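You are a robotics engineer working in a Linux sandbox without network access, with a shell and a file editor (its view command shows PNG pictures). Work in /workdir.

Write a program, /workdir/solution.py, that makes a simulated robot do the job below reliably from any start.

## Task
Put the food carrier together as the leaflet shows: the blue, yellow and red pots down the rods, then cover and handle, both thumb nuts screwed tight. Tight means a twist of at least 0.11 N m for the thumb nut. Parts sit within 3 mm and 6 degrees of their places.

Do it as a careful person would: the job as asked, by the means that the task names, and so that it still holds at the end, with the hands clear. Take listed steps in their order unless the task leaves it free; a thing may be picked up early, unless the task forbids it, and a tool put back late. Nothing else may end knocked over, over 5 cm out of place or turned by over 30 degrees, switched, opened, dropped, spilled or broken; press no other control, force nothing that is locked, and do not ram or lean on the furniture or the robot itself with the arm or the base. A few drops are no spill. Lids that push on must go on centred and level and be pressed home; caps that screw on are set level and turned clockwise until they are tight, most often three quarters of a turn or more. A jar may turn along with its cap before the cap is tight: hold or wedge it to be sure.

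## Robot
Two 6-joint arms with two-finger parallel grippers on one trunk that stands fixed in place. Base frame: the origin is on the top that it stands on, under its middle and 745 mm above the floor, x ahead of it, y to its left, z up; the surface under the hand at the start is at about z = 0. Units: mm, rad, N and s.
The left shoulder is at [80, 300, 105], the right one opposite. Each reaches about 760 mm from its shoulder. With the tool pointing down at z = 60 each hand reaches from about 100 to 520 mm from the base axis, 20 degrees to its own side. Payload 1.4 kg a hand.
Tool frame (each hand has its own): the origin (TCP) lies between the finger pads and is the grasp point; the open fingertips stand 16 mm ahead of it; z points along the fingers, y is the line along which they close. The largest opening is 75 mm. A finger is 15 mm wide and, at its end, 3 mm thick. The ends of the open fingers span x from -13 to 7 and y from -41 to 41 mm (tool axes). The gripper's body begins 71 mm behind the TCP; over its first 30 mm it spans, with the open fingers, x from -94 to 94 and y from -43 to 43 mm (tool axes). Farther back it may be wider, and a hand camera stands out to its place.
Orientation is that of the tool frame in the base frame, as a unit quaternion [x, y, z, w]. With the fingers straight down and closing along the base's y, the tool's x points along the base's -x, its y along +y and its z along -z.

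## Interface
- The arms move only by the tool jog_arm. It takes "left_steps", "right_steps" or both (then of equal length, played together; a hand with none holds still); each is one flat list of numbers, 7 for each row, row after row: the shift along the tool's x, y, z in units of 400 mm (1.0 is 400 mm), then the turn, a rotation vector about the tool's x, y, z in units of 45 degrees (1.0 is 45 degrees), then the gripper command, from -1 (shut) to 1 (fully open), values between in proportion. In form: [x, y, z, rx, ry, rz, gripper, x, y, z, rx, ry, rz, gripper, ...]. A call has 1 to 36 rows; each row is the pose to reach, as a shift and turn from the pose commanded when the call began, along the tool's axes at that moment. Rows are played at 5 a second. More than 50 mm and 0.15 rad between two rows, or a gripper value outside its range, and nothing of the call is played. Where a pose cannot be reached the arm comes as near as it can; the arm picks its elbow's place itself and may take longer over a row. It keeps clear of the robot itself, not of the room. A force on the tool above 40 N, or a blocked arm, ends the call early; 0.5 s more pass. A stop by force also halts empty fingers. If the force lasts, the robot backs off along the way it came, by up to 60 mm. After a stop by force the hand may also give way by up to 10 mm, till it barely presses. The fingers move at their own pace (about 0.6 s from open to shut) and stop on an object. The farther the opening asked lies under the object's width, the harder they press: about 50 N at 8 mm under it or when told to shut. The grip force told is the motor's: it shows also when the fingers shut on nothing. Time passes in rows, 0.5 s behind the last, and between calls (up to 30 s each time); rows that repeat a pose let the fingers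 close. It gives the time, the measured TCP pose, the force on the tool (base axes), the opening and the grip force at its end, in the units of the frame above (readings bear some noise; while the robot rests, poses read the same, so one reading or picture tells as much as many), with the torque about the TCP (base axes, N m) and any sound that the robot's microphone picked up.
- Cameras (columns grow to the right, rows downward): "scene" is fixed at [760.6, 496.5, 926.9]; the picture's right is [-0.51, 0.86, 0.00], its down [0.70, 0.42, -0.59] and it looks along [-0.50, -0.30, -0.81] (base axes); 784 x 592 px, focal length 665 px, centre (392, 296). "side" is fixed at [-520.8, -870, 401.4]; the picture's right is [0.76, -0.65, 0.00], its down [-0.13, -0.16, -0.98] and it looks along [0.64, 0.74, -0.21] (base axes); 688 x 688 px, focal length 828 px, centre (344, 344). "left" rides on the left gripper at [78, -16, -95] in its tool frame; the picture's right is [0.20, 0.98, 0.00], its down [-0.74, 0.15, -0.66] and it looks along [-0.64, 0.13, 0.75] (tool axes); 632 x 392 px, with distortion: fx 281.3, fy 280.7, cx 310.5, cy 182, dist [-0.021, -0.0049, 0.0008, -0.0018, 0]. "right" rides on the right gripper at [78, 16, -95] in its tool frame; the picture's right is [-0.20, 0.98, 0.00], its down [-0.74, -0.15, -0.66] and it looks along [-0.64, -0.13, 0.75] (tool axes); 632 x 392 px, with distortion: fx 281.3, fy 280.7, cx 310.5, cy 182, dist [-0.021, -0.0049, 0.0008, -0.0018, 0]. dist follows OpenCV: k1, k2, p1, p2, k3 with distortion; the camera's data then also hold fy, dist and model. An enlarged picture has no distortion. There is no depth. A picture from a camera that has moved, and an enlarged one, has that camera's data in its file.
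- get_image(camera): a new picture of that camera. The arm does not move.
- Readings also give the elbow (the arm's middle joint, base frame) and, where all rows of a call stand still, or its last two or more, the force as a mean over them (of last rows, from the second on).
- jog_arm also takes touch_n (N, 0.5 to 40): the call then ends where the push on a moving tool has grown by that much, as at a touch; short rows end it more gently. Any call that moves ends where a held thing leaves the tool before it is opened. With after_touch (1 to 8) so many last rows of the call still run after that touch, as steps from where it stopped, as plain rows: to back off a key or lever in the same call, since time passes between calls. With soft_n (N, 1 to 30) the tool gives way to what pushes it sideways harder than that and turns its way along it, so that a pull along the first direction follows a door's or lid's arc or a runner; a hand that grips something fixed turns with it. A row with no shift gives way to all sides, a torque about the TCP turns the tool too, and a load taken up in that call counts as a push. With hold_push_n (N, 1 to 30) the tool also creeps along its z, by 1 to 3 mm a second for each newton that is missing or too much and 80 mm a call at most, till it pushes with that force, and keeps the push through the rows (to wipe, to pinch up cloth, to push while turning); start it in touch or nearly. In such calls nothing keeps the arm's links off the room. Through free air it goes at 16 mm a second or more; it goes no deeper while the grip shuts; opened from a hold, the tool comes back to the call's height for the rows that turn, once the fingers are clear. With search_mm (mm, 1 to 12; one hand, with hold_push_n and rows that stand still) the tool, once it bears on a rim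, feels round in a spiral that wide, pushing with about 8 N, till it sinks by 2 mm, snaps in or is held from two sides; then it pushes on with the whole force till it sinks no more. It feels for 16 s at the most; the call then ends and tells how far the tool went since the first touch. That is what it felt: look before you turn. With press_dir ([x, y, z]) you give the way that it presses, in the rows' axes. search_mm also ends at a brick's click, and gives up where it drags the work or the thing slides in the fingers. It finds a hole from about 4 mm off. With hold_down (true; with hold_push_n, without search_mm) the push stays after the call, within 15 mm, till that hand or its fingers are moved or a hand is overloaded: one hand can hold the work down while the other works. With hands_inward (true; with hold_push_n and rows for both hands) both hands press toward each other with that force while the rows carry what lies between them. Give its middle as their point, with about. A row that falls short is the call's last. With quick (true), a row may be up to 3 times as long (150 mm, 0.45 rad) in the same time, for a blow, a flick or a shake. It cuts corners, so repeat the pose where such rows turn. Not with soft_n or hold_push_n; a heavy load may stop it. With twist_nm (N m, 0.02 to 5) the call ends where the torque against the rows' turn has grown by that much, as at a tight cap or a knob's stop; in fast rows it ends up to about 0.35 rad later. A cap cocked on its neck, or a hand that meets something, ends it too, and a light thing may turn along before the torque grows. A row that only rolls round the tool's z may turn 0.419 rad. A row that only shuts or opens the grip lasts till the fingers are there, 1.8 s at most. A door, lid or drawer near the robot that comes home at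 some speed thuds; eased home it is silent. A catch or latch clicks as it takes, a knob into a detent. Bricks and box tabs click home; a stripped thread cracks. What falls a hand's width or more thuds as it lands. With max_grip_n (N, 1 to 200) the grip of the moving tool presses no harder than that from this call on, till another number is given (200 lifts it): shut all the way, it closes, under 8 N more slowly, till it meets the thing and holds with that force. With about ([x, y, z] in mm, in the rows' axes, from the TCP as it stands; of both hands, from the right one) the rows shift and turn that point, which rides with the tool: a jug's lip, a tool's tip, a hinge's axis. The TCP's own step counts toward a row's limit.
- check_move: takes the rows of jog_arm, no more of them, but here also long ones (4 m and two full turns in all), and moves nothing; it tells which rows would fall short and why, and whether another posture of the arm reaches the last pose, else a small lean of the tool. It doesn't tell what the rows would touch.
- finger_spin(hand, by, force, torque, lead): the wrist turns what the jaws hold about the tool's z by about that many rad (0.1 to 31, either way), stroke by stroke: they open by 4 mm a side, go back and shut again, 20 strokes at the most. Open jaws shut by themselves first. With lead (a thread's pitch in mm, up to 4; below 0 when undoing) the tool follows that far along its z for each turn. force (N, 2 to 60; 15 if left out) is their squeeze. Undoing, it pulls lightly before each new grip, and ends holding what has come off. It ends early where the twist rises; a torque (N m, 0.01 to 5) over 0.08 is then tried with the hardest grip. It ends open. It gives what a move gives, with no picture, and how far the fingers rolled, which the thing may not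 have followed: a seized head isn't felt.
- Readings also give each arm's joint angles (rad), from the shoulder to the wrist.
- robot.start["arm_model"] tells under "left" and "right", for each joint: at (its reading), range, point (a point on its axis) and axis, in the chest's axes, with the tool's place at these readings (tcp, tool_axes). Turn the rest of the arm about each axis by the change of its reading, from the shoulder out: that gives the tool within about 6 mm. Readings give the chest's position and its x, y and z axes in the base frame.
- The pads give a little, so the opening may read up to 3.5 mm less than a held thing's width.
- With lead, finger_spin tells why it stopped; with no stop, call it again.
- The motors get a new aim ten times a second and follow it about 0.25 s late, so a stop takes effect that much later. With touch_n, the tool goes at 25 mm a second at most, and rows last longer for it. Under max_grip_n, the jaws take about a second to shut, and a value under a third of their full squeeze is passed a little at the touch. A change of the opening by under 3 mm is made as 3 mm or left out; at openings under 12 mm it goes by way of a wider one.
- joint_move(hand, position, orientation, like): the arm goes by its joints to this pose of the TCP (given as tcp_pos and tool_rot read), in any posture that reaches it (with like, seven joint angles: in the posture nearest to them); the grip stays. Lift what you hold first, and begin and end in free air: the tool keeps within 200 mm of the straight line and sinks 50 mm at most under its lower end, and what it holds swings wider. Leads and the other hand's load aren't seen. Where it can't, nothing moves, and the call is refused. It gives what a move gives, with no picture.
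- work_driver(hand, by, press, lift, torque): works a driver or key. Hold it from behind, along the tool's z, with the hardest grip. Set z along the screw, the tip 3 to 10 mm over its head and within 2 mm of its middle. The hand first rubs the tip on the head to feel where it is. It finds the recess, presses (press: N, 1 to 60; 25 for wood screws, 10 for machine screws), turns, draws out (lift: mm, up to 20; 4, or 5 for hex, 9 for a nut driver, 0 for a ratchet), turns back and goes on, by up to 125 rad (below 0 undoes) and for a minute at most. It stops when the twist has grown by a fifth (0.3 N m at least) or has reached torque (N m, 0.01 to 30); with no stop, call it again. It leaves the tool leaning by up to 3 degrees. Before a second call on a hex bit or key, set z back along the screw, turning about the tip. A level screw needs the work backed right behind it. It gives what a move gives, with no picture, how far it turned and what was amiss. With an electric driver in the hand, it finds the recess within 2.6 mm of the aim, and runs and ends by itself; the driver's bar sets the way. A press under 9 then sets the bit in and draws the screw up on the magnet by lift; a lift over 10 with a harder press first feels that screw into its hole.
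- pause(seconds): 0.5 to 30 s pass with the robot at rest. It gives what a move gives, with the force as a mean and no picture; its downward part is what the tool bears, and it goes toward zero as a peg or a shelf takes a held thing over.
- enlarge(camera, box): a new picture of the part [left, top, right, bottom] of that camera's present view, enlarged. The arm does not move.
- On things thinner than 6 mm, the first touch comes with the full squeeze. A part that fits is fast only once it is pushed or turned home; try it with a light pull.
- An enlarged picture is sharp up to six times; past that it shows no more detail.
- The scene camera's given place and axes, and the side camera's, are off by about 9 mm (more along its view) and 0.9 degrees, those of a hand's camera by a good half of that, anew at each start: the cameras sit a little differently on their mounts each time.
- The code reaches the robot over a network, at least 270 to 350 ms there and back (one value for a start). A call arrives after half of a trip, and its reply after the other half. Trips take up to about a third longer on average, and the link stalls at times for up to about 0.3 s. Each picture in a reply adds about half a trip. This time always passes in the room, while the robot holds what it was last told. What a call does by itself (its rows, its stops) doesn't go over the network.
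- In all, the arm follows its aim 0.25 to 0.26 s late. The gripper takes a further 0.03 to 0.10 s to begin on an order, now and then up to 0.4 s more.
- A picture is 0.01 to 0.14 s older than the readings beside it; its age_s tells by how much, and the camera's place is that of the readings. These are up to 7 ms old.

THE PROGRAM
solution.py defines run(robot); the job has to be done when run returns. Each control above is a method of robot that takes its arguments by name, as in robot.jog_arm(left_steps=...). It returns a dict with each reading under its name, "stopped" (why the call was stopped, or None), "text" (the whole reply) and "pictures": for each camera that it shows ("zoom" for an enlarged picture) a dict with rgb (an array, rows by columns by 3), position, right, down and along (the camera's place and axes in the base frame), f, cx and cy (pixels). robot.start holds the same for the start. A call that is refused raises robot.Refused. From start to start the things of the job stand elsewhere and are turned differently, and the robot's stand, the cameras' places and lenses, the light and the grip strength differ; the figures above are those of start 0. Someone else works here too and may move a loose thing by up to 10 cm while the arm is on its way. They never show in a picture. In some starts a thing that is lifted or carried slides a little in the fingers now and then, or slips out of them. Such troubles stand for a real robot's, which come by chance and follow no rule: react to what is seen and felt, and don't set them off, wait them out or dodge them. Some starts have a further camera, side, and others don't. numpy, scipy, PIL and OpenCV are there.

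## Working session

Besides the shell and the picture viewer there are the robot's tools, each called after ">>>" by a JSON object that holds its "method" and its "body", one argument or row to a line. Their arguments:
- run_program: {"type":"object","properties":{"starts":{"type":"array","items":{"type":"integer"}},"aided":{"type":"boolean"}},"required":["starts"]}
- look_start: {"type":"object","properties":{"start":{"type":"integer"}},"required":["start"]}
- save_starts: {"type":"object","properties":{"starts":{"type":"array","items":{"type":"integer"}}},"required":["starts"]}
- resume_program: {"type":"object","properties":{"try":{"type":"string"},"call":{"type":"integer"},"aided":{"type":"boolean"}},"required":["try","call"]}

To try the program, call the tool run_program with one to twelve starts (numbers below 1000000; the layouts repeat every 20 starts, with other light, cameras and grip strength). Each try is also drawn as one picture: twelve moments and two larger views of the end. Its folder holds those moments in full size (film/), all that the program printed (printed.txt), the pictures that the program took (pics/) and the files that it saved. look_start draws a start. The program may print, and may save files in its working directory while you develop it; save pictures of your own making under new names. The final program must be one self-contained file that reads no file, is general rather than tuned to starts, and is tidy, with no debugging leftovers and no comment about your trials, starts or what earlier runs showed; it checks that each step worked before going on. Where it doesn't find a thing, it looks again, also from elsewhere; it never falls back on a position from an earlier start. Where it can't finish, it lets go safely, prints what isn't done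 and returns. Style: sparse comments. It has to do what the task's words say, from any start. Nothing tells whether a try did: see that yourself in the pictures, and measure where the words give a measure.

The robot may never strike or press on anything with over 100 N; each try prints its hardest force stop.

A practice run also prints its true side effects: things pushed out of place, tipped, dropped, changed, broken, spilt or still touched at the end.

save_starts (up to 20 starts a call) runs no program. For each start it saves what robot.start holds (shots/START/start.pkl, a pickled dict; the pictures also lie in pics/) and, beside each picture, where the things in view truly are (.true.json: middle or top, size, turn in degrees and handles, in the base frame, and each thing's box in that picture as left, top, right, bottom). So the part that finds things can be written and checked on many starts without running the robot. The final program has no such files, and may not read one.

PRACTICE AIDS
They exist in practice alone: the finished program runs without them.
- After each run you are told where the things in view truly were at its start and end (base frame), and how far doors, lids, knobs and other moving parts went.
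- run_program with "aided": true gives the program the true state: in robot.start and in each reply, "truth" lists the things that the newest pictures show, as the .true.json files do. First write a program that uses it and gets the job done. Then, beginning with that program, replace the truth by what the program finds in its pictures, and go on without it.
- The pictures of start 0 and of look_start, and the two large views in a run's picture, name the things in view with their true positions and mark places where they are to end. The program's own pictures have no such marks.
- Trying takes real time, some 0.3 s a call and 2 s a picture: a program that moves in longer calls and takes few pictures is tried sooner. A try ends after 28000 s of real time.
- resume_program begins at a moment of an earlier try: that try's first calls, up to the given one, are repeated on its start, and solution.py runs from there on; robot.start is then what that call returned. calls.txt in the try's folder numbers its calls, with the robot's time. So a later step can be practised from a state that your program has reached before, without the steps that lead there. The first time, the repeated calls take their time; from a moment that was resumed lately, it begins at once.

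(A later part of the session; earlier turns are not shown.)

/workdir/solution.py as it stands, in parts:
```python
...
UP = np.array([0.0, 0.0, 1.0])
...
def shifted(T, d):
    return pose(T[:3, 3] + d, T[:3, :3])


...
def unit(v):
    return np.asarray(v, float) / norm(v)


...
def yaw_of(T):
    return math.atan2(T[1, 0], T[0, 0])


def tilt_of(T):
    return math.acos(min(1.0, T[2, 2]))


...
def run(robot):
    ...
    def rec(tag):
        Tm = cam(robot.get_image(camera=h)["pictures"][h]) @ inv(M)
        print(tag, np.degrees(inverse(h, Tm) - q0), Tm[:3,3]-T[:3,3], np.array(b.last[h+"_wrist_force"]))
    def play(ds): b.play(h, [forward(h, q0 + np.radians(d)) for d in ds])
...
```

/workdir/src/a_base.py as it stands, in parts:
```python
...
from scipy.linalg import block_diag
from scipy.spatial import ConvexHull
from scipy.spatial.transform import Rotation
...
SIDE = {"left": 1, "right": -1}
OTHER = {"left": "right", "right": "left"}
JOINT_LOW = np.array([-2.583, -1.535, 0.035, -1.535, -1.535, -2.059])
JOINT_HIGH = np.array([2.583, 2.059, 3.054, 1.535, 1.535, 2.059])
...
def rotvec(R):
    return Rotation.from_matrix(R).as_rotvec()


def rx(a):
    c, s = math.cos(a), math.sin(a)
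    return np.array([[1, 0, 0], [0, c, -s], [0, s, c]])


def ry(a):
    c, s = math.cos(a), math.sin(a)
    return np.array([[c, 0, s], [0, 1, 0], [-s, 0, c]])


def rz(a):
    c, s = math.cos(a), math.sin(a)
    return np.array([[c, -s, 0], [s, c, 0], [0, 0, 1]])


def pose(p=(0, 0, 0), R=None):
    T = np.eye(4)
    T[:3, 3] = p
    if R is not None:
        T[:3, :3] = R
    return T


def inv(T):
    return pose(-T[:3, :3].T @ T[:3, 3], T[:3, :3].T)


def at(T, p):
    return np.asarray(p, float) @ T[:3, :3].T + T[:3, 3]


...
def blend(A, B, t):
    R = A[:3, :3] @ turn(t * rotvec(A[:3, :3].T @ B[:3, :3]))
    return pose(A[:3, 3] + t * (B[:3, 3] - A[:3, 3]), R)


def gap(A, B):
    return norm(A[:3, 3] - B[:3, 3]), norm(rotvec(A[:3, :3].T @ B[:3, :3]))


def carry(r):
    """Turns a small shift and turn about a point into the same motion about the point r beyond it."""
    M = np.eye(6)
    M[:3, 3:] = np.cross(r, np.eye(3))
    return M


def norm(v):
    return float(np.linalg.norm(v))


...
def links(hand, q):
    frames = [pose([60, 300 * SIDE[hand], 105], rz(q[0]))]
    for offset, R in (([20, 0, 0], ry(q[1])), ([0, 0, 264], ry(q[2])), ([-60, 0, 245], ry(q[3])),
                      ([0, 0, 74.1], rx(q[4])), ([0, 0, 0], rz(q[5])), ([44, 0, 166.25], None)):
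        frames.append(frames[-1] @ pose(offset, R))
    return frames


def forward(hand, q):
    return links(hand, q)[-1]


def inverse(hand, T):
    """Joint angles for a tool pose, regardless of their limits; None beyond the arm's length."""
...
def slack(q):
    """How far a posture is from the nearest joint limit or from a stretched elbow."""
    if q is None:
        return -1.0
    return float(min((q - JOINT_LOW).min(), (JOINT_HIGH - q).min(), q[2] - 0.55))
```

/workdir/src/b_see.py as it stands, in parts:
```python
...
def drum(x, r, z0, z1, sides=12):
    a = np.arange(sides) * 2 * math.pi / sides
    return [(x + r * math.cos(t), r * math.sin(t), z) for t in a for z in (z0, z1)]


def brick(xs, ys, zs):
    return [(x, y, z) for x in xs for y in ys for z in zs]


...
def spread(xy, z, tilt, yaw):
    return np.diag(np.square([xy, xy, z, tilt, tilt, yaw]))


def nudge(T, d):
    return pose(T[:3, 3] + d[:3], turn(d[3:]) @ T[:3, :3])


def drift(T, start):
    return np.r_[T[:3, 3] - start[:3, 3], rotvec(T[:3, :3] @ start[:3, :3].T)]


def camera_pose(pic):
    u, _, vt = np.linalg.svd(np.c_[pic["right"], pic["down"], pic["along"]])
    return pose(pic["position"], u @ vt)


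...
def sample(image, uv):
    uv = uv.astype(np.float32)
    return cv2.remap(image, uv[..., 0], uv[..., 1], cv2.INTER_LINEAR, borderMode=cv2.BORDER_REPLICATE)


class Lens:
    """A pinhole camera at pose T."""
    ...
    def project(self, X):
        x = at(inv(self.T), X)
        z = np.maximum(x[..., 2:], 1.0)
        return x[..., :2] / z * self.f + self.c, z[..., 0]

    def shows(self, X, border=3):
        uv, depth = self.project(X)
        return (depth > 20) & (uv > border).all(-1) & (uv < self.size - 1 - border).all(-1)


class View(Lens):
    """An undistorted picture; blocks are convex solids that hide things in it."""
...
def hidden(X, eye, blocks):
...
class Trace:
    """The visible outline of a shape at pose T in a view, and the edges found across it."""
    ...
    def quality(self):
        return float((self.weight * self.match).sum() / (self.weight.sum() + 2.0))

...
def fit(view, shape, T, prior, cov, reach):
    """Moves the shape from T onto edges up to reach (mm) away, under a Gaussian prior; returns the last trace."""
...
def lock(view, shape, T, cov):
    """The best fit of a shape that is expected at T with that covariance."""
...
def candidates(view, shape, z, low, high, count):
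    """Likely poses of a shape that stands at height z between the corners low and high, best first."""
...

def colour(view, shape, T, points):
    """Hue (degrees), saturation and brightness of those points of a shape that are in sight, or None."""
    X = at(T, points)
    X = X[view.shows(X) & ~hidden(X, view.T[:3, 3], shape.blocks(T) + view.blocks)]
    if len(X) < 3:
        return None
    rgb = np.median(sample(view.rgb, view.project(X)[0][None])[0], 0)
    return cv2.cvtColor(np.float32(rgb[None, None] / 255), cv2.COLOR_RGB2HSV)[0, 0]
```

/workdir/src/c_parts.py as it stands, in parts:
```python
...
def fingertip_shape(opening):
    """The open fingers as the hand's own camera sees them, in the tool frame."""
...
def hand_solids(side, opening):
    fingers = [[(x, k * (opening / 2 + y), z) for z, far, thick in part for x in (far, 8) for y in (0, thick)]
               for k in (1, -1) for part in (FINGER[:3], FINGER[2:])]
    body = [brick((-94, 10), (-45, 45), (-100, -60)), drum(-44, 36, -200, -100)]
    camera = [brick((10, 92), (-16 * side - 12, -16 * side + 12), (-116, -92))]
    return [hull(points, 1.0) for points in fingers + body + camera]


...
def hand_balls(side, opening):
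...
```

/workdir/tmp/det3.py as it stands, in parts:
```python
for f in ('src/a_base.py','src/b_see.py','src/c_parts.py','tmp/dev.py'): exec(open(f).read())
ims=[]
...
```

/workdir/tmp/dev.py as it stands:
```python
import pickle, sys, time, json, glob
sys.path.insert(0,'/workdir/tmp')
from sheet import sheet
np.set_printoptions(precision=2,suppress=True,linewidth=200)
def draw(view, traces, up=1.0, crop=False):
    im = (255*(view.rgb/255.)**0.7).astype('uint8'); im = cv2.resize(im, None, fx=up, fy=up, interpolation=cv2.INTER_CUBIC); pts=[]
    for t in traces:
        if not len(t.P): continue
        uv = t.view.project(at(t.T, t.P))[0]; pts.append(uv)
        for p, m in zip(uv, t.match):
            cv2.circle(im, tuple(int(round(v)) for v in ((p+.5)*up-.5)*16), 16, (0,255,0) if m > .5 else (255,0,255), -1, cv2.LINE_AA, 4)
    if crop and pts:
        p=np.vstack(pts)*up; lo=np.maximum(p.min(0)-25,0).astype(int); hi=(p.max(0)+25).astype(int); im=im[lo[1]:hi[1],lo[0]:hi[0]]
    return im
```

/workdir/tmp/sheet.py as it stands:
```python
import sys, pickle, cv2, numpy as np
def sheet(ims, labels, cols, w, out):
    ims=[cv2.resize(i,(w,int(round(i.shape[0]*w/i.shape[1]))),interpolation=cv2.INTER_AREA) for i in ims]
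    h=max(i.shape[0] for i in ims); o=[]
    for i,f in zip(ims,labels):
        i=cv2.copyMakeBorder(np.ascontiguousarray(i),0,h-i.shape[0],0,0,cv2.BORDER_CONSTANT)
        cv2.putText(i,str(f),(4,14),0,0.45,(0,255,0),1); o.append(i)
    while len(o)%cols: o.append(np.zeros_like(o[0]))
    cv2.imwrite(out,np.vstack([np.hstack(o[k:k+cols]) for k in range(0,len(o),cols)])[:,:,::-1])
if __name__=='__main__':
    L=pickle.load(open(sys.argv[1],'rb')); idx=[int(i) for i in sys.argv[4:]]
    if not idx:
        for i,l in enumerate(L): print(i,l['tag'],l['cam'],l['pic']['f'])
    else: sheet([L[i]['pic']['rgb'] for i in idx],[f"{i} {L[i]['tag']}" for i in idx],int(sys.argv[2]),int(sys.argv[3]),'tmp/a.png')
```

View /workdir/tmp/a.png

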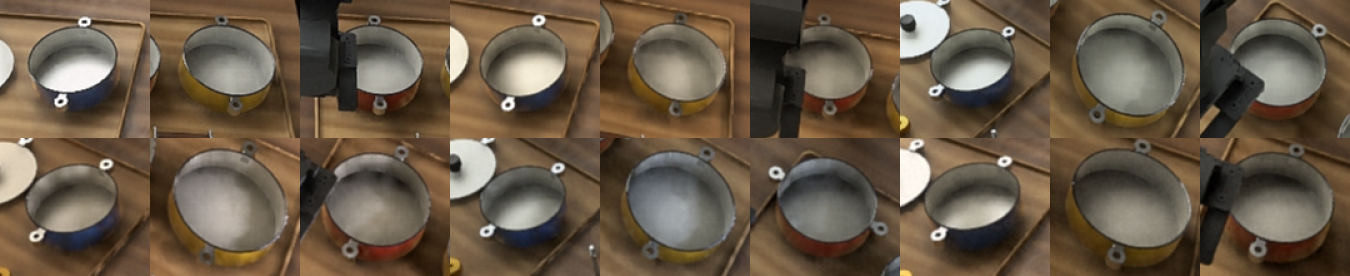

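```bash
cd /workdir; cat > src/d_belief.py <<'E'


# -------------------------------------------------------------- estimation

class Belief:
    """One Gaussian over the errors of both arms, of the cameras and of the places of all parts."""

    def __init__(self):
        self.P = np.zeros((0, 0))
        self.members = []

    def enrol(self, member, cov):
        member.slot = slice(len(self.P), len(self.P) + len(cov))
        self.P = block_diag(self.P, cov)
        self.members.append(member)

    def relate(self, node, camera):
        """A node's pose, its derivative as the camera sees it, and its covariance in a picture."""
        (T, J), (C, K) = node.locate(), camera.locate()
        ray = T[:3, 3] - C[:3, 3]
        H = J - carry(ray) @ K
        scatter = spread(0.12, 0.12, 0.004, 0.002) + block_diag(0.004 ** 2 * np.outer(ray, ray), np.zeros((3, 3)))
        return T, H, H @ self.P @ H.T + scatter

    def update(self, node, camera, trace):
        T, H, cov = self.relate(node, camera)
        C = camera.T
        gain = self.P @ H.T @ np.linalg.inv(cov)
        self.P += gain @ (trace.cov - cov) @ gain.T
        self.P = (self.P + self.P.T) / 2
        step = gain @ drift(trace.T, T)
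        wanted = H @ step
        for _ in range(2):
            for member in self.members:
                member.absorb(step[member.slot])
            step = gain @ (wanted - drift(C @ inv(camera.T) @ node.T, T))


def both(T):
    return np.kron(np.eye(2), T[:3, :3])


class Node:
    """A frame whose pose in its parent (None: the base frame) is uncertain."""

    def __init__(self, belief, parent, local, cov):
        self.belief, self.parent, self.local = belief, parent, local
        belief.enrol(self, cov)

    @property
    def T(self):
        return self.parent.T @ self.local if self.parent else self.local

    def anchor(self):
        return self.parent.locate() if self.parent else (np.eye(4), np.zeros((6, len(self.belief.P))))

    def locate(self):
        """The pose and its derivative by the belief's state."""
        A, J = self.anchor()
        T = A @ self.local
        J = carry(T[:3, 3] - A[:3, 3]) @ J
        J[:, self.slot] = both(A)
        return T, J

    def absorb(self, d):
        self.local = nudge(self.local, d)

    def attach(self, parent):
        T, J = self.locate()
        self.parent = parent
        A, K = self.anchor()
        change = np.eye(len(self.belief.P))
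        change[self.slot] = both(A).T @ (J - carry(T[:3, 3] - A[:3, 3]) @ K)
        self.belief.P = change @ self.belief.P @ change.T
        self.local = inv(A) @ T

    def loosen(self, cov):
        R = both(self.anchor()[0])
        self.belief.P[self.slot, self.slot] += R.T @ cov @ R

    def restart(self, parent, local, cov):
        self.parent, self.local = parent, local
        self.belief.P[self.slot] = self.belief.P[:, self.slot] = 0
        self.belief.P[self.slot, self.slot] = cov


class Part(Node):
    def __init__(self, belief, name, shape, weight):
        super().__init__(belief, None, np.eye(4), np.eye(6))
        self.name, self.shape, self.weight = name, shape, weight
        self.known = False


# -------------------------------------------------------------------- arms

AXES = (2, 1, 1, 1, 0, 2)
FRICTION = np.radians([0.22, 0.5, 0.5, 0.58, 0.55, 0.4])
BACKLASH = np.radians([0.15, 0.03, 0.01, 0.03, 0.08, 0.03])
STIFFNESS = np.array([80, 80, 80, 10, 10, 10]) * 1000.0
OFFSET = np.radians([0.25, 0.3, 0.4, 1.8, 1.3, 1.8])
WANDER = np.radians([0.06, 0.08, 0.06, 0.1, 0.1, 0.1])
FULL_OPENING = 75.0


class Trouble(Exception):
    """A step did not work out."""


class Arm:
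    """An arm and, as a node, its tool. Postures are joint readings without the backlash."""

    def __init__(self, robot, belief, hand):
        self.robot, self.belief, self.hand = robot, belief, hand
        self.seat = pose([60, 300 * SIDE[hand], 0])
        self.base = Node(belief, None, self.seat @ pose(R=ry(-0.015)), spread(6, 3, 0.004, 0.003))
        self.errors = np.r_[0, 0.01, np.zeros(10)]
        belief.enrol(self, np.diag(np.r_[OFFSET, WANDER] ** 2))
        self.command = self.pose_in(robot.start)
        self.reading = inverse(hand, self.command)
        self.side, self.sag = np.zeros(6), np.zeros(6)
        self.q = self.reading.copy()
        self.opening = self.grip = robot.start[hand + "_finger_gap"]
        self.load = None
        self.lens = Lens(robot.start["pictures"][hand])
        self.mount = inv(self.command) @ self.lens.T
        slop = both(self.mount) @ spread(3.5, 7, 0.007, 0.007) @ both(self.mount).T
        self.camera = Node(belief, self, self.mount, slop)

    def pose_in(self, reply):
        return pose(reply[self.hand + "_tcp_pos"], Rotation.from_quat(reply[self.hand + "_tool_rot"]).as_matrix())

    def frames(self, q):
        lift = self.base.local @ inv(self.seat)
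        return [lift @ T for T in links(self.hand, q + self.errors[:6] + self.errors[6:])]

    def tool(self, q):
        return self.frames(q)[-1]

    def solve(self, T):
        q = inverse(self.hand, self.seat @ inv(self.base.local) @ T)
        return None if q is None else q - self.errors[:6] - self.errors[6:]

    def jacobian(self, q, point):
        frames = self.frames(q)
        axes = np.array([T[:3, k] for T, k in zip(frames, AXES)])
        return np.hstack([np.cross(axes, [point - T[:3, 3] for T in frames[:6]]), axes]).T

    @property
    def T(self):
        return self.tool(self.q)

    def locate(self):
        T, (B, J) = self.T, self.base.locate()
        J = carry(T[:3, 3] - B[:3, 3]) @ J
        J[:, self.slot] = np.tile(self.jacobian(self.q, T[:3, 3]), 2)
        return T, J

    def absorb(self, d):
        self.errors = self.errors + d

    def follow(self, reading):
        self.side = np.clip(self.side + (reading - self.reading) / BACKLASH, -1, 1)
        self.reading = reading
        q = reading - BACKLASH * self.side
        keep = math.exp(-norm(q - self.q) / 0.6)
        self.q = q
        P, wander = self.belief.P, slice(self.slot.start + 6, self.slot.stop)
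        self.errors[6:] *= keep
        P[wander] *= keep
        P[:, wander] *= keep
        P[wander, wander] += np.diag(WANDER ** 2) * (1 - keep * keep)

    def hear(self, reply):
        self.follow(inverse(self.hand, self.pose_in(reply)))
        self.opening = reply[self.hand + "_finger_gap"]
        self.reply = reply

    def droop(self, q):
        """What has to be added to a command for the soft joints to rest at q."""
        if not self.load:
            return self.sag
        centre = at(self.tool(q) @ self.load.local, self.load.shape.balls[:, :3].mean(0))
        return self.sag + self.load.weight * self.jacobian(q, centre)[2] / STIFFNESS

    def send(self, commands, **options):
        """Plays one row for each commanded posture; tells whether all were played."""
        for k in range(0, len(commands), 36):
            poses = [forward(self.hand, np.clip(q, JOINT_LOW, JOINT_HIGH)) for q in commands[k:k + 36]]
            rows = []
            for T in poses:
                step = inv(self.command) @ T
                rows += [*step[:3, 3] / 400, *rotvec(step[:3, :3]) / (math.pi / 4), 2 * self.grip / FULL_OPENING - 1]
            reply = self.robot.jog_arm(**{self.hand + "_steps": [float(x) for x in rows]}, **options)
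            self.command = poses[-1]
            if reply["stopped"] or "out of reach" in reply["text"]:
                self.hear(reply)
                self.command = forward(self.hand, self.reading + self.droop(self.q))
                return False
        self.pending = reply
        return True

    def play(self, path, free=True):
        """Moves through postures, leading each joint by its friction; a free move also teaches the sag."""
        commands, last, sense, side = [], self.q, np.zeros(6), self.side
        for q in path:
            sense = np.clip(sense + (q - last) / 0.002, -1, 1)
            side = np.where(np.abs(sense) > 0.5, np.sign(sense), side)
            commands.append(q + self.droop(q) + FRICTION * sense + BACKLASH * side)
            last = q
        if not self.send(commands + [commands[-1], commands[-1] - 0.7 * FRICTION * sense]):
            raise Trouble(f"the {self.hand} arm was stopped")
        turned_back = np.ptp([self.q] + list(path), axis=0) > np.abs(last - self.q) + 0.01
        self.side = np.where(turned_back, side, self.side)
        self.reading = np.where(turned_back, inverse(self.hand, self.pose_in(self.pending)), self.reading)
        self.hear(self.pending)
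        if free:
            self.sag = np.clip(self.sag + 0.5 * (last - self.q) * (np.abs(sense) > 0.9), -0.06, 0.06)

    def pace(self, corners, step):
        """Rows along a polyline of postures, at most step (mm) apart, easing in and out."""
        corners = np.array(corners)
        tools = [forward(self.hand, q) for q in corners]
        lengths = [max(gap(A, B)[0], 330 * gap(A, B)[1], 350 * np.abs(p - q).max(), 1e-6)
                   for A, B, p, q in zip(tools, tools[1:], corners, corners[1:])]
        marks = np.r_[0, np.cumsum(lengths)]
        n = math.ceil(marks[-1] / step) + (2 if marks[-1] > 6 else 1)
        speed = np.minimum(1, np.minimum(np.arange(1, n + 1) / 2, np.arange(n, 0, -1) / 3))
        along = marks[-1] * np.cumsum(speed) / speed.sum()
        return list(np.stack([np.interp(along, marks, column) for column in corners.T], 1))

    def sweep(self, A, B):
        """Postures along the straight line between two tool poses."""
        n = math.ceil(max(gap(A, B)[0] / 12, gap(A, B)[1] / 0.08, 1))
        postures = [self.solve(blend(A, B, (k + 1) / n)) for k in range(n)]
        if min(map(slack, postures)) < 0:
            raise Trouble(f"the {self.hand} arm cannot reach")
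        return postures

    def glide(self, T, step=20.0, free=True):
        self.play(self.pace([self.q] + self.sweep(self.T, T), step), free)

    def settle(self, T, within, tries=4):
        for _ in range(tries):
            shift, angle = gap(self.T, T)
            if shift + 60 * angle < within:
                break
            self.glide(T, 10.0)

    def set_grip(self, opening):
        self.grip = opening
        self.send([inverse(self.hand, self.command)] * 3)
        self.hear(self.pending)

    def blocks(self, q, opening):
        frames = self.frames(q)
        return ([(frames[-1], planes) for planes in hand_solids(SIDE[self.hand], round(opening))]
                + [(frames[k], planes) for k, planes in LINK_SOLIDS])

    def balls(self, q, opening):
        """Balls (centre, radius) that fill the hand, and those that fill the links."""
        frames, hand = self.frames(q), hand_balls(SIDE[self.hand], round(opening))
        return placed(frames[-1], hand), np.array([(*at(frames[k], p), r) for k, p, r in LINK_BALLS])


def placed(T, balls):
    return np.c_[at(T, balls[:, :3]), balls[:, 3]]
E
cat > src/e_cell.py <<'E'


# ---------------------------------------------------- seeing and travelling

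DOWN = np.diag([-1.0, 1.0, -1.0])
TRUNK = np.array([[0, 0, 900, 60.0], [60, 300, 170, 60], [60, -300, 170, 60]])
GOOD = 0.6


def tool_axes(heading, pitch, lean=0.0):
    """Fingers down, then pitched toward a heading and leant about it."""
    return rz(heading) @ rx(lean) @ ry(-pitch) @ DOWN


def post_distance(balls, posts):
    out = np.hypot(*(balls[:, None, :2] - posts[:, :2]).T).T - posts[:, 3]
    above = balls[:, 2:3] - posts[:, 2]
    distance = np.where((out > 0) & (above > 0), np.hypot(out, above), np.maximum(out, above))
    return (distance - balls[:, 3:]).min()


class Cell:
    """The robot, the parts and what is believed about them."""

    def __init__(self, robot):
        self.robot, self.belief = robot, Belief()
        self.random = np.random.default_rng(0)
        self.arms = {hand: Arm(robot, self.belief, hand) for hand in SIDE}
        self.lens = Lens(robot.start["pictures"]["scene"])
        slop = both(self.lens.T) @ spread(5, 9, 0.01, 0.01) @ both(self.lens.T).T
        self.scene = Node(self.belief, None, self.lens.T, slop)
        self.frame = Part(self.belief, "frame", FRAME, 0.0)
        self.pots = [Part(self.belief, colour + " pot", POT, 1.5) for colour in ("blue", "yellow", "red")]
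        self.cover = Part(self.belief, "cover", COVER, 1.0)
        self.handle = Part(self.belief, "handle", HANDLE, 0.8)
        self.nuts = [Part(self.belief, which + " thumb nut", NUT, 0.3) for which in ("first", "second")]
        self.parts = [self.frame, *self.pots, self.cover, self.handle, *self.nuts]
        self.far_edge = math.inf

    def other(self, arm):
        return self.arms[OTHER[arm.hand]]

    def eye(self, arm):
        """The camera node and lens of an arm, or of the scene camera for None."""
        camera, lens = (arm.camera, arm.lens) if arm else (self.scene, self.lens)
        lens.T = camera.T
        return camera, lens

    def picture(self, arm, points=None):
        """A view, enlarged around the points if any are given; None if they are out of sight."""
        lens = self.eye(arm)[1]
        low, high = np.zeros(2), lens.size.astype(float)
        if points is not None:
            uv, depth = lens.project(points)
            uv = np.clip(uv[depth > 20], 0, lens.size)
            if not len(uv) or np.ptp(uv, axis=0).min() < 4:
                return None
            half = lens.size * np.clip(((np.ptp(uv, axis=0) + 12) / lens.size).max(), 1 / 6, 1) / 2
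            middle = np.clip((uv.min(0) + uv.max(0)) / 2, half, lens.size - half)
            low, high = middle - half, middle + half
        box = [int(round(x)) for x in (*low, *high)]
        pic = self.robot.enlarge(camera=arm.hand if arm else "scene", box=box)["pictures"]["zoom"]
        if arm:
            arm.follow(inverse(arm.hand, camera_pose(pic) @ inv(arm.mount)))
        return View(pic)

    def screens(self, but=(), arms=None):
        """The solids of the arms and of all parts but some."""
        blocks = [b for p in self.parts if p.known and p not in but for b in p.shape.blocks(p.T)]
        return blocks + [b for a in (self.arms.values() if arms is None else arms) for b in a.blocks(a.q, a.opening)]

    def aim(self, view, arm, but):
        camera = self.eye(arm)[0]
        view.T, view.blocks = camera.T, self.screens(but)
        view.blocks = [(T, planes) for T, planes in view.blocks
                       if (planes[:, :3] @ at(inv(T), view.T[:3, 3]) + planes[:, 3]).max() > 0]
        return camera

    def sight(self, view, arm, part, slop=None):
        """Fits a part in a view and takes that in; slop is how far it may have moved. Returns a good trace or None."""
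        if view is None:
            return None
        camera = self.aim(view, arm, [part])
        T, _, cov = self.belief.relate(part, camera)
        trace = lock(view, part.shape, T, cov)
        if trace.share < 0.25:
            return None
        if slop is not None and (trace.quality() < 0.72 or trace.surprise > 3.5):
            moved = lock(view, part.shape, T, cov + slop)
            if moved.quality() > GOOD and (moved.quality() > trace.quality() + 0.03 or trace.surprise > 4.5):
                part.loosen(slop)
                trace = moved
        if trace.quality() < GOOD or trace.surprise > 6:
            return None
        self.belief.update(part, camera, trace)
        return trace

    def outline(self, parts, margin):
        X = np.vstack([at(p.T, p.shape.rows[::3, :3]) for p in parts])
        return np.vstack([X + margin * d for d in np.vstack([np.eye(3), -np.eye(3)])])

    def look(self, arm, parts, slop=None, margin=8.0):
        """Takes one picture of some parts and returns those that were seen in it."""
        doubt = max(math.sqrt(np.trace(self.belief.relate(p, self.eye(arm)[0])[2][:3, :3])) for p in parts)
        view = self.picture(arm, self.outline(parts, margin + 1.5 * doubt))
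        return [p for p in parts if self.sight(view, arm, p, slop)]

    def look_at_fingers(self, arm):
        """Finds where the hand's camera sits, from the fingertips in its picture."""
        shape = fingertip_shape(arm.opening)
        view = self.picture(arm, at(arm.T, brick((-15, 15), (-58, 58), (-26, 34))))
        view.T = arm.camera.T
        T, _, cov = self.belief.relate(arm, arm.camera)
        trace = lock(view, shape, T, cov)
        if trace.quality() > 0.68 and trace.surprise < 5:
            self.belief.update(arm, arm.camera, trace)
            return True
        return False

    def posts(self, but=()):
        rows = [TRUNK]
        for part in self.parts:
            if part.known and part not in but and not isinstance(part.parent, Arm):
                posts = part.shape.posts
                rows.append(np.c_[at(part.T, posts[:, :3]), posts[:, 3]])
        return np.vstack(rows)

    def gauge(self, arm, opening, load=None, but=(), beside=None):
        """A function of posture: the room (mm) around an arm and its load, given as (shape, pose in the tool).
        beside lists the postures of the other arm that count."""
        posts, other = self.posts(but), self.other(arm)
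        neighbours = [b for q in ([other.q] if beside is None else beside) for b in other.balls(q, other.opening)]
        if other.load and beside is None:
            neighbours.append(placed(other.load.T, other.load.shape.balls))
        neighbours = np.vstack(neighbours + [[[0, 0, 1e4, 10]]])
        neighbours = neighbours[(neighbours[:, 3] > 9) | (np.arange(len(neighbours)) % 8 == 0)]

        def room(q):
            hand, limbs = arm.balls(q, opening)
            if load:
                hand = np.vstack([hand, placed(arm.tool(q) @ load[1], load[0].balls)])
            every = np.vstack([hand, limbs])
            x, z, r = every[:, 0], every[:, 2], every[:, 3]
            apart = (cdist(every[:, :3], neighbours[:, :3]) - r[:, None] - neighbours[:, 3]).min()
            folded = (cdist(hand[:, :3], limbs[:7, :3]) - hand[:, 3:] - limbs[:7, 3]).min()
            return min(post_distance(hand, posts), post_distance(limbs, posts[len(TRUNK):]) if len(posts) > 3 else 99,
                       (z - r).min() - TRAY, (self.far_edge + 0.45 * z - x - r).min(), apart - 10, folded - 10)
        return room

    def travel(self, arm, goal):
        """Takes an arm and its load to a posture along a free path."""
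        load = (arm.load.shape, arm.load.local) if arm.load else None
        room, start = self.gauge(arm, arm.opening, load), arm.q
        at_start, at_goal = room(start), room(goal)

        def free(corners, wanted):
            rows = np.array(arm.pace(corners, 12.0))
            need = np.minimum(wanted, np.minimum(at_start - 1 + 100 * np.abs(rows - start).max(1),
                                                 at_goal - 1 + 100 * np.abs(rows - goal).max(1)))
            return all(room(rows[k]) > need[k] for k in self.random.permutation(len(rows)))

        def detour(share, size):
            lift = size * abs(self.random.normal()) * np.array([0, -1, 0, 0.5, 0, 0])
            q = start + share * (goal - start) + lift + 0.4 * size * self.random.normal(size=6)
            return np.clip(q, JOINT_LOW + 0.06, np.minimum(JOINT_HIGH - 0.06, [9, 9, 2.25, 9, 9, 9]))

        ways = [[start, detour(self.random.uniform(0, 0.4), s), detour(self.random.uniform(0.6, 1), s), goal]
                for s in np.linspace(0.05, 0.7, 400)]
        ways.sort(key=lambda way: (np.abs(np.diff(way, axis=0)) @ [3, 3, 3, 1.5, 1.5, 1]).sum())
        for wanted in (30.0, 15.0):
            for way in [[start, goal]] + ways:
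                if free(way, wanted):
                    return arm.play(arm.pace(way, 28.0))
        raise Trouble(f"no free path for the {arm.hand} arm")

    def park(self, arm):
        self.travel(arm, np.array([0.25 * SIDE[arm.hand], -0.5, 1.75, 1.2, 0.0, 0.0]))

    def vantage(self, arm, points, distance, elevation, blocks, beside=None, worth=None):
        """A posture from which the arm's camera has a clear view of the points, or None."""
        target = np.mean(points, 0)
        room = self.gauge(arm, arm.opening, beside=beside)
        ahead = math.atan2(*(target - arm.seat[:3, 3])[1::-1])
        best, found = (-math.inf, None), 0
        for _ in range(1500):
            heading, steep = ahead + self.random.uniform(-1.4, 1.4), elevation + 0.25 * self.random.normal()
            far = distance * self.random.uniform(0.9, 1.4)
            R = rz(heading) @ ry(steep + math.pi / 2) @ rz(math.pi / 2 + self.random.uniform(-0.5, 0.5))
            C = pose(target - far * R[:, 2], R @ rx(-self.random.uniform(0.15, 0.3)))
            q = arm.solve(C @ inv(arm.camera.local))
            if slack(q) < 0.12 or q[2] > 2.25 or room(q) < 30:
                continue
            arm.lens.T = C
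            seen = arm.lens.shows(points, 15) & ~hidden(points, C[:3, 3], blocks + arm.blocks(q, arm.opening)[:4])
            score = (4 * seen.mean() - abs(steep - elevation) - far / distance - 0.15 * np.abs(q - arm.q).sum()
                     + (worth(C) if worth else 0))
            best, found = max(best, (score, q), key=lambda b: b[0]), found + 1
            if found >= 80:
                break
        return best[1]
E
sed -i 's/^from scipy.spatial import ConvexHull/from scipy.spatial import ConvexHull\nfrom scipy.spatial.distance import cdist/' src/a_base.py
cat > tmp/t1.py <<'E'
for f in sorted(glob.glob('src/*.py')) if 0 else __import__('glob').glob('src/[a-e]*.py').__class__(sorted(__import__('glob').glob('src/[a-e]*.py'))): exec(open(f).read())
exec(open('tmp/dev.py').read())
class R: pass
r=R(); r.start=pickle.load(open('shots/0/start.pkl','rb')); c=Cell(r)
for h,a in c.arms.items():
    q=np.array([0.25 * SIDE[h], -0.5, 1.75, 1.2, 0.0, 0.0]); print(a.tool(q)[:3,3], a.tool(q)[:3,2], c.gauge(a,75)(q), a.q, c.gauge(a,75)(a.q))
    t0=time.time(); q=c.vantage(a,at(pose([320,400*SIDE[h],5]),POT.rows[::8,:3]),230,.9,[]); print(q,time.time()-t0); C=a.tool(q)@a.camera.local; print(C, a.tool(q)[:3,3])
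E
python3 tmp/t1.py
```

```text
[276.98 356.39 258.9 ] [ 0.62  0.16 -0.77] 55.27885054785378 [-0.01  0.44  1.33  1.38  0.01 -0.01] 55.28816131988724
[ 0.48 -0.15  1.95  1.18  0.14 -0.35] 0.05016589164733887
[[ -0.83   0.26   0.5  219.46]
 [  0.52   0.68   0.52 310.24]
 [ -0.2    0.69  -0.7  218.57]
 [  0.     0.     0.     1.  ]] [279.64 372.54 130.18]
[ 276.98 -356.39  258.9 ] [ 0.62 -0.16 -0.77] 55.27885054785378 [ 0.01  0.45  1.29  1.42 -0.01  0.01] 55.28816497572306
[-0.09 -0.08  1.86  1.27  0.26  0.14] 0.053766727447509766
[[   0.44    0.63    0.64  204.95]
 [   0.87   -0.13   -0.47 -299.48]
 [  -0.21    0.76   -0.61  213.68]
 [   0.      0.      0.      1.  ]] [ 283.86 -357.2   136.46]
```

```bash
cd /workdir; python3 - <<'E'
s=open('src/b_see.py').read()
s=s[:s.index('def colour(view')]+'''def colour(trace, points):
    """The median colour of those points of a fitted shape that are in sight; black if there are too few."""
    view, X = trace.view, at(trace.T, points)
    X = X[view.shows(X) & ~hidden(X, view.T[:3, 3], trace.shape.blocks(trace.T) + view.blocks)]
    return np.median(sample(view.rgb, view.project(X)[0][None])[0], 0) + 3.0 if len(X) > 2 else np.ones(3)
'''
open('src/b_see.py','w').write(s)
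E
cat > src/f_find.py <<'E'


# ----------------------------------------------------------- finding things

TABLE = (120, -750), (600, 750)
NUDGED = spread(8, 0.3, 0.002, 0.08)
SLID = spread(3, 3, 0.06, 0.06)


def name_of(trace):
    """What a fitted outline is, going by its colours; None if they don't agree with its shape."""
    if trace.shape is POT:
        eye = at(inv(trace.T), trace.view.T[:3, 3])
        wall = np.array(drum(0, 60.3, 16, 25, 72))
        r, g, b = colour(trace, wall[wall[:, :2] @ unit(eye[:2]) > 48])
        return "blue pot" if b > 0.72 * r else "yellow pot" if g > 0.69 * r else "red pot"
    if trace.shape is COVER:
        return "cover" if colour(trace, drum(0, 12.2, 19, 24)).sum() < 0.6 * colour(trace, drum(0, 35, 9.5, 9.5)).sum() else None
    if trace.shape is NUT:
        top, side = colour(trace, drum(0, 8, 16.3, 16.3)), colour(trace, drum(0, 13.2, 9, 12, 24))
        return "thumb nut" if top[2] < 0.82 * top[0] and min(top[2] / top[0], side[2] / side[0]) < 0.38 else None
    return "frame" if trace.shape is FRAME else "handle"


def standing(part, T):
    """Starts a part's estimate afresh: upright on the table or a tray, somewhere near T."""
    part.restart(None, T, spread(60, 0.3 if part.shape is FRAME else 2.0, 0.002, 0.3))


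def discover(cell, arm):
    """Searches one camera's picture for the parts whose places are not known."""
    missing = [p for p in cell.parts if not p.known]
    view = cell.picture(arm)
    camera, finds = cell.aim(view, arm, ()), []
    for probe in {p.shape: p for p in missing}.values():
        for T in candidates(view, probe.shape, 0.0 if probe.shape is FRAME else TRAY, *TABLE, 8):
            standing(probe, T)
            trace = fit(view, probe.shape, T, T, cell.belief.relate(probe, camera)[2], 4.0)
            if trace.quality() > GOOD and trace.share > 0.45 and name_of(trace):
                finds.append((trace.quality(), probe.shape, pose([*trace.T[:2, 3], T[2, 3]], rz(yaw_of(trace.T)))))
    before = view.T
    for _, shape, T in sorted(finds, key=lambda find: -find[0]):
        wanted = [p for p in missing if not p.known and p.shape is shape]
        seen = camera.T @ inv(before) @ T
        if not wanted or post_distance(placed(seen, shape.posts[:, [0, 1, 2, 2]] * [1, 1, 0, 0]), cell.posts()) < 0:
            continue
        ray = seen[:3, 3] - camera.T[:3, 3]
        T = pose(seen[:3, 3] + ray * (T[2, 3] - seen[2, 3]) / ray[2], rz(yaw_of(seen)))
        standing(wanted[0], T)
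        close = cell.picture(arm, cell.outline(wanted[:1], 12))
        if close is None:
            continue
        cell.aim(close, arm, ())
        trace = fit(close, shape, T, T, cell.belief.relate(wanted[0], camera)[2], 5.0)
        name = name_of(trace) if trace.quality() > 0.66 else None
        for part in [p for p in wanted if name and p.name.endswith(name)][:1]:
            standing(part, T)
            cell.belief.update(part, camera, trace)
            part.known = True
    reach = [p.T[0, 3] + p.shape.posts[0, 3] for p in cell.parts if p.known]
    cell.far_edge = max(reach + [0 if cell.far_edge == math.inf else cell.far_edge - 30]) + 30 if reach else math.inf


def survey(cell, wanted):
    """Looks for missing parts with the scene camera and, while a wanted one is missing, with the hands."""
    free = [arm for arm in cell.arms.values() if not arm.load]
    for arm in free:
        cell.park(arm)
    discover(cell, None)
    for y in (120, 450, -200, 300, 600, -50, -400):
        if all(p.known for p in wanted):
            return
        arm = min(free, key=lambda a: abs(a.seat[1, 3] - y))
        q = cell.vantage(arm, np.array(brick((260, 460), (y - 80, y + 80), (20,))), 340, 1.0, [])
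        if q is not None:
            cell.travel(arm, q)
            discover(cell, arm)
            cell.park(arm)
    if not all(p.known for p in wanted):
        raise Trouble("cannot find the " + ", ".join(p.name for p in wanted if not p.known))


def inspect(cell, arm, part):
    """Looks at a loose part from close by, searching for it anew if it has gone."""
    for _ in range(3):
        if not part.known:
            survey(cell, [part])
        points = at(part.T, part.shape.rows[::6, :3])
        points = points[points[:, 2] > part.T[2, 3] + part.shape.plane - 3]
        q = cell.vantage(arm, points, 330 if part.shape is FRAME else 230, 0.9, cell.screens([part], [cell.other(arm)]))
        if q is None:
            break
        cell.travel(arm, q)
        if cell.look(arm, [part], NUDGED):
            return
        part.known = False
        discover(cell, arm)
    raise Trouble(f"cannot get a close look at the {part.name}")
E
cat > src/g_job.py <<'E'


# ------------------------------------------------------------- the assembly

def holding(point, R, depth):
    """The tool pose with axes R whose pads meet at a point that lies depth ahead of the TCP."""
    return pose(np.array(point) - depth * R[:, 2], R)


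def grasps(shape):
    """Tool poses in a part's frame, each with a measure of how much it is liked."""
    degrees = lambda *a: np.radians(np.arange(*a))
    if shape is POT:
        return [(holding(rz(spot) @ [59, 0, 31], tool_axes(spot + turn_by, pitch), 8),
                 -0.25 * abs(math.cos(spot)) - 0.3 * abs(pitch - 0.4))
                for spot in np.r_[degrees(50, 131, 10), degrees(230, 311, 10)]
                for turn_by in (math.pi / 2, -math.pi / 2) for pitch in degrees(10, 46, 5)]
    if shape is COVER:
        return [(holding([0, 0, 23], tool_axes(heading, pitch), 7), -0.3 * pitch)
                for heading in degrees(0, 360, 10) for pitch in degrees(10, 41, 5)]
    return [(holding([0, 0, 45.2], tool_axes(heading, pitch, lean), 3), -0.3 * math.hypot(pitch - 0.2, lean))
            for heading in (0, math.pi) for pitch in degrees(-10, 41, 5) for lean in degrees(-40, 41, 5)]


# For each kind of part: finger opening to take it, width when held, height of its lugs' undersides.
OPENING = {POT: 26.0, COVER: 46.0, HANDLE: 40.0, NUT: 46.0}
WIDTH = {POT: 2.0, COVER: 23.4, HANDLE: 16.4, NUT: 26.0}
LUG = {POT: 27.3, COVER: 6.1, HANDLE: 0.0}
ABOVE = 28.0


def on_rods(frame, z, flip):
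    return frame @ pose([0, 0, z], rz(math.pi * flip))


def backed(T, distance):
    return T @ pose([0, 0, -distance])


def choose_grasp(cell, part, seat, arms):
    """The arm, grasp and turn (0 or 1 half turns) that serve best for taking a part and for threading it."""
    shape, frame, options = part.shape, cell.frame.T, []
    top = ROD_TOP - LUG[shape] + ABOVE
    for arm in arms:
        for G, liking in grasps(shape):
            take = [arm.solve(T) for T in (part.T @ G, backed(part.T @ G, 60), shifted(part.T @ G, 60 * UP))]
            if min(map(slack, take)) < 0.07 or max(q[2] for q in take) > 2.35:
                continue
            for flip in (0, 1):
                put = [arm.solve(on_rods(frame, z, flip) @ G) for z in (seat, (seat + top) / 2, top)]
                ease = min(map(slack, take + put))
                if ease > 0.07 and max(q[2] for q in put) < 2.35:
                    options.append((liking + min(ease, 0.3), arm, G, flip, take, put))
    rooms = {arm: (cell.gauge(arm, OPENING[shape], but=[part], beside=[]),
                   cell.gauge(arm, WIDTH[shape] + 12, but=[part], beside=[])) for arm in arms}
    best = (-math.inf,)
    for score, arm, G, flip, take, put in sorted(options, key=lambda option: -option[0]):
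        if score < best[0]:
            break
        room = min(*map(rooms[arm][0], take), *map(rooms[arm][1], put))
        score += 0.04 * min(room - 10, 0)
        if room > 2 and score > best[0]:
            best = (score, arm, G, flip)
    if len(best) == 1:
        raise Trouble(f"no way to hold the {part.name}")
    return best[1:]


def take(cell, arm, part, G):
    """Grasps and lifts a part; False if it has moved away or is not in the hand."""
    arm.set_grip(OPENING[part.shape])
    planned = part.T
    cell.travel(arm, arm.solve(backed(planned @ G, 60)))
    for distance in (25, 0):
        if not cell.look(arm, [part], NUDGED) or gap(part.T, planned)[0] > 15:
            return False
        arm.glide(backed(part.T @ G, distance), 12.0)
    cell.look(arm, [part], NUDGED)
    arm.settle(part.T @ G, 2.0)
    arm.set_grip(0.0)
    part.attach(arm)
    part.loosen(SLID)
    arm.load = part
    arm.glide(shifted(arm.T, 25 * UP), 10.0)
    return bool(cell.look(arm, [part], SLID))


def run(robot):
    cell = Cell(robot)
    for arm in cell.arms.values():
        arm.play(arm.pace([arm.q, arm.q + [0, -0.25, 0, 0.1, 0, 0]], 20.0))
    survey(cell, cell.parts)
    return cell
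E
cat > tmp/hooks.py <<'E'


# ======== dev hooks
import pickle, time, traceback
np.set_printoptions(precision=2, suppress=True, linewidth=200)
LOG = []; T0 = time.time(); STATE = {}
def say(*a): print("%5.0f" % STATE.get("t", 0), *a, flush=True)
def desc(T): return "(%.1f %.1f %.1f yaw %.1f tilt %.1f)" % (*T[:3, 3], math.degrees(yaw_of(T)), math.degrees(tilt_of(T)))
def overlay(trace, tag):
    v = trace.view; im = (255*(v.rgb/255.)**0.75).astype("uint8").copy()
    if len(trace.P):
        for p, m in zip(v.project(at(trace.T, trace.P))[0], trace.match):
            cv2.circle(im, tuple(int(x) for x in np.clip(p, -999, 2000)*16), 18, (0,255,0) if m > .5 else (255,0,255), -1, cv2.LINE_AA, 4)
    n = STATE["n"] = STATE.get("n", -1) + 1
    cv2.putText(im, f"{n} {tag}", (4, 16), 0, 0.55, (255, 255, 0), 1); cv2.imwrite(f"o{n:03d}.jpg", im[:, :, ::-1]); return n
_lock, _sight, _update, _hear, _play, _name = lock, Cell.sight, Belief.update, Arm.hear, Arm.play, name_of
def lock(*a):
    t = _lock(*a); STATE["last"] = t; return t
def sight(self, view, arm, part, slop=None):
    STATE["last"] = None; r = _sight(self, view, arm, part, slop)
    if r is None:
        t = STATE["last"]; say("  miss", part.name, arm.hand if arm else "scene", *(() if t is None else ("#%d q %.2f s %.1f share %.2f" % (overlay(t, "MISS " + part.name), t.quality(), t.surprise, t.share),)))
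    return r
def update(self, node, camera, trace):
    before = node.T; C = camera.T; _update(self, node, camera, trace); name = getattr(node, "name", "fingers"); who = camera.parent.hand if camera.parent else "scene"
    say("  see", name, who, "#%d q %.2f s %.1f sh %.2f" % (overlay(trace, name + " " + who), trace.quality(), trace.surprise, trace.share), "d", drift(trace.T, before)[:3], "%.1f" % math.degrees(gap(trace.T, before)[1]), desc(node.T))
def hear(self, reply):
    _hear(self, reply); STATE["t"] = reply["time_s"]
    if reply["stopped"] or "reach" in reply["text"]: say("!!", reply["stopped"], reply["text"][:200])
def play(self, path, free=True):
    _play(self, path, free)
    if STATE.get("verbose"): say("   move", self.hand, len(path), "err", self.T[:3,3] - self.tool(path[-1])[:3,3], "dq", np.degrees(self.q - path[-1]), "sag", np.degrees(self.sag), "F", np.array(self.reply[self.hand + "_wrist_force"]), self.opening)
def name_of(trace):
    r = _name(trace)
    if trace.view.f[0] > 900 or trace.view.size[0] < 700:
        if trace.shape is POT:
            eye = at(inv(trace.T), trace.view.T[:3, 3]); wall = np.array(drum(0, 60.3, 16, 25, 72)); c = colour(trace, wall[wall[:, :2] @ unit(eye[:2]) > 48]); say("  colour", r, c/c[0], c[0])
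    return r
Cell.sight, Belief.update, Arm.hear, Arm.play = sight, update, hear, play
def snap(cell, arm, tag, points=None):
    v = cell.picture(arm, points)
    if v is not None:
        t = Trace(v, NUT, pose([0, 0, -9000])); say("  snap", tag, overlay(t, tag))
E
cat > tmp/exp.py <<'E'
_run = run
def run(robot):
    STATE["verbose"] = True
    cell = _run(robot); part = cell.pots[0]
    arm, G, flip = choose_grasp(cell, part, 6, list(cell.arms.values())); say(arm.hand, G, flip)
    inspect(cell, arm, cell.frame)
    inspect(cell, arm, part); cell.look_at_fingers(arm)
    arm, G, flip = choose_grasp(cell, part, 6, [arm]); say(arm.hand, G, flip)
    say(take(cell, arm, part, G), "grasp", drift(inv(part.local), G)[:3], np.degrees(drift(inv(part.local), G)[3:]))
    cell.look(None, [part], SLID)
    r = robot.pause(seconds=2); say(r["text"])
    arm.glide(shifted(arm.T, 40*UP)); cell.look(arm, [part], SLID); cell.look(None, [part], SLID)
    arm.glide(shifted(arm.T, -40*UP)); cell.look(arm, [part], SLID); cell.look(None, [part], SLID)
E
cat > build.sh <<'E'
#!/bin/sh
# build.sh [extra files]: solution.py = src/*.py + extras
cd /workdir; cat src/*.py "$@" > solution.py; python3 -m py_compile solution.py
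E
chmod +x build.sh; ./build.sh tmp/hooks.py tmp/exp.py
```

```text
(no output)
```

>>> {"method": "run_program", "body": {
  "starts": [0]
}}

```text
start 0: the program ran to its end; ended at 81 s after 48 calls; force stops 0; side effects: tiffin pot0 is still touched; picture: runs/011_start0/film.png
truly, at the start (base frame, mm): carrier frame middle [389.0, 76.0, 76.0], turned 127.0 degrees; blue enamel pot middle [320.0, -133.0, 27.0], turned 0.0 degrees; yellow enamel pot middle [308.0, 550.0, 27.0], turned 0.0 degrees; red enamel pot middle [307.0, 400.0, 27.0], turned 0.0 degrees; enamel cover middle [320.0, -283.0, 20.0], turned 0.0 degrees; carrying handle middle [442.0, 475.0, 32.0], turned -90.0 degrees; thumb nut middle [452.0, -148.0, 13.0], turned -90.0 degrees; thumb nut middle [452.0, -228.0, 13.0], turned -90.0 degrees; cover tray middle [355.0, -208.0, 6.0], turned -90.0 degrees; pot tray middle [342.0, 475.0, 6.0], turned -90.0 degrees; food carrier leaflet middle [605.0, 127.0, 133.0], turned -90.0 degrees; linen tray middle [505.0, -203.0, -157.0], turned -90.0 degrees; brown carton front bottom flap middle [86.0, 237.0, -161.0], turned to 0.0 degrees (shut 90.0, open 0.0)
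truly, at the end (base frame, mm): carrier frame middle [389.0, 76.0, 76.0], turned 127.0 degrees; blue enamel pot middle [319.0, -130.0, 44.0], turned 0.0 degrees; yellow enamel pot middle [308.0, 550.0, 27.0], turned 0.0 degrees; red enamel pot middle [307.0, 400.0, 27.0], turned 0.0 degrees; enamel cover middle [320.0, -283.0, 20.0], turned 0.0 degrees; carrying handle middle [442.0, 475.0, 32.0], turned -90.0 degrees; thumb nut middle [452.0, -148.0, 13.0], turned -90.0 degrees; thumb nut middle [452.0, -228.0, 13.0], turned -90.0 degrees; cover tray middle [355.0, -208.0, 6.0], turned -90.0 degrees; linen tray middle [505.0, -203.0, -157.0], turned -90.0 degrees; food carrier leaflet middle [605.0, 127.0, 133.0], turned -90.0 degrees; brown carton front bottom flap middle [86.0, 237.0, -161.0], turned to 0.0 degrees (shut 90.0, open 0.0)
truly, parts that move: brown carton front bottom flap turns from 90 (shut) to 0 (open) degrees: 0 at the start, 0 to 0 on the way, 0 at the end; balcony door left sash slides from 0 (shut) to 600 (open) mm: 0 at the start, 0 to 0 on the way, 0 at the end
eft 6 err [-0.22 -0.66  3.62] dq [-0.17 -0.42 -0.07  0.07 -0.32 -0.19] sag [-0.04  0.16 -0.03 -0.04  0.04  0.01] F [-1.7 -0.2  1.4] 25.7
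   64   see blue pot left #12 q 0.79 s 1.1 sh 0.77 d [ 0.48 -0.18  0.26] 0.1 (325.6 -133.0 4.1 yaw -0.1 tilt 0.0)
   66    move left 5 err [ 0.37 -0.17  1.69] dq [-0.05 -0.23  0.05 -0.11 -0.21  0.18] sag [-0.02  0.27 -0.05  0.01  0.14 -0.08] F [0.7 0.2 0.3] 25.7
   66   see blue pot left #13 q 0.78 s 0.9 sh 0.61 d [ 0.25  0.26 -0.23] 0.1 (325.8 -133.1 4.1 yaw -0.1 tilt 0.0)
   71    move left 6 err [-0.71  1.71 -8.14] dq [ 0.05  0.8   0.41 -0.16  0.09  0.06] sag [-0.02 -0.13 -0.26  0.09  0.14 -0.08] F [ 0.7 -3.1 -1.4] 4.3
   71   see blue pot left #14 q 0.77 s 0.3 sh 0.65 d [0.23 0.34 0.78] 0.4 (325.0 -130.2 20.7 yaw -0.0 tilt 0.8)
   71 True grasp [ 0.29 -1.06  1.32] [ 0.27 -0.31 -0.22]
   71   see blue pot scene #15 q 0.83 s 1.3 sh 0.50 d [-0.34  0.31 -0.57] 0.1 (324.7 -129.8 20.3 yaw -0.2 tilt 0.8)
   71 time_s: 74.8
left_tcp_pos: [318.9, -68.5, 60.0]
left_tool_rot: [0.012, 0.969, 0.014, 0.247]
left_wrist_force: [0.8, -2.8, -2.7]
left_mean force: [0.72, -2.54, -2.04]
left_torque: [0.16, -0.02, 0.02]
left_finger_gap: 4.3
left_grasp_force: 50.1
left_joint angles: [1.042, 0.572, 0.0, 1.349, 0.969, 2.009, 0.962]
left_elbow: [141.9, 159.0, 327.0]
right_tcp_pos: [279.0, -355.8, 257.9]
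right_tool_rot: [0.116, 0.933, -0.043, 0.338]
right_wrist_force: [1.0, -0.2, 1.2]
right_mean force: [0.51, -0.27, 0.29]
right_torque: [0.03, 0.0, 0.05]
right_finger_gap: 74.9
right_grasp_force: 0.1
right_joint angles: [-0.246, -0.506, 0.0, 1.754, 1.197, 1.574, 0.0]
right_elbow: [-44.9, -274.0, 336.0]
chest position: [0.0, 0.2, 104.9]
chest axes: [[1.0, 0.0, 0.0], [0.0, 1.0, 0.0], [0.0, 0.0, 1.0]]
   77    move left 5 err [-0.92  0.98 -1.3 ] dq [-0.06  0.44 -0.5   0.81 -0.06 -0.13] sag [-0.02 -0.13 -0.01 -0.31  0.14 -0.08] F [-3.1  5.8 -4.5] 4.3
   77   see blue pot left #16 q 0.75 s 0.9 sh 0.65 d [ 0.25 -0.1  -0.05] 0.1 (324.2 -128.8 58.9 yaw -0.0 tilt 1.3)
   77   see blue pot scene #17 q 0.83 s 1.1 sh 0.49 d [-0.44 -1.18 -0.9 ] 0.2 (324.4 -129.3 59.0 yaw -0.0 tilt 1.3)
   80    move left 5 err [ 0.68 -0.5   3.07] dq [ 0.05 -0.17 -0.39  0.28  0.01 -0.05] sag [-0.02 -0.05  0.19 -0.45  0.14 -0.08] F [-1.3  3.3 -3.4] 4.3
   80   see blue pot left #18 q 0.78 s 0.3 sh 0.65 d [-0.02 -0.03 -0.  ] 0.0 (325.5 -130.0 21.7 yaw 0.1 tilt 1.0)
   80   see blue pot scene #19 q 0.83 s 0.7 sh 0.50 d [-0.2   0.21 -0.04] 0.1 (325.3 -129.9 21.5 yaw 0.0 tilt 1.0)
```

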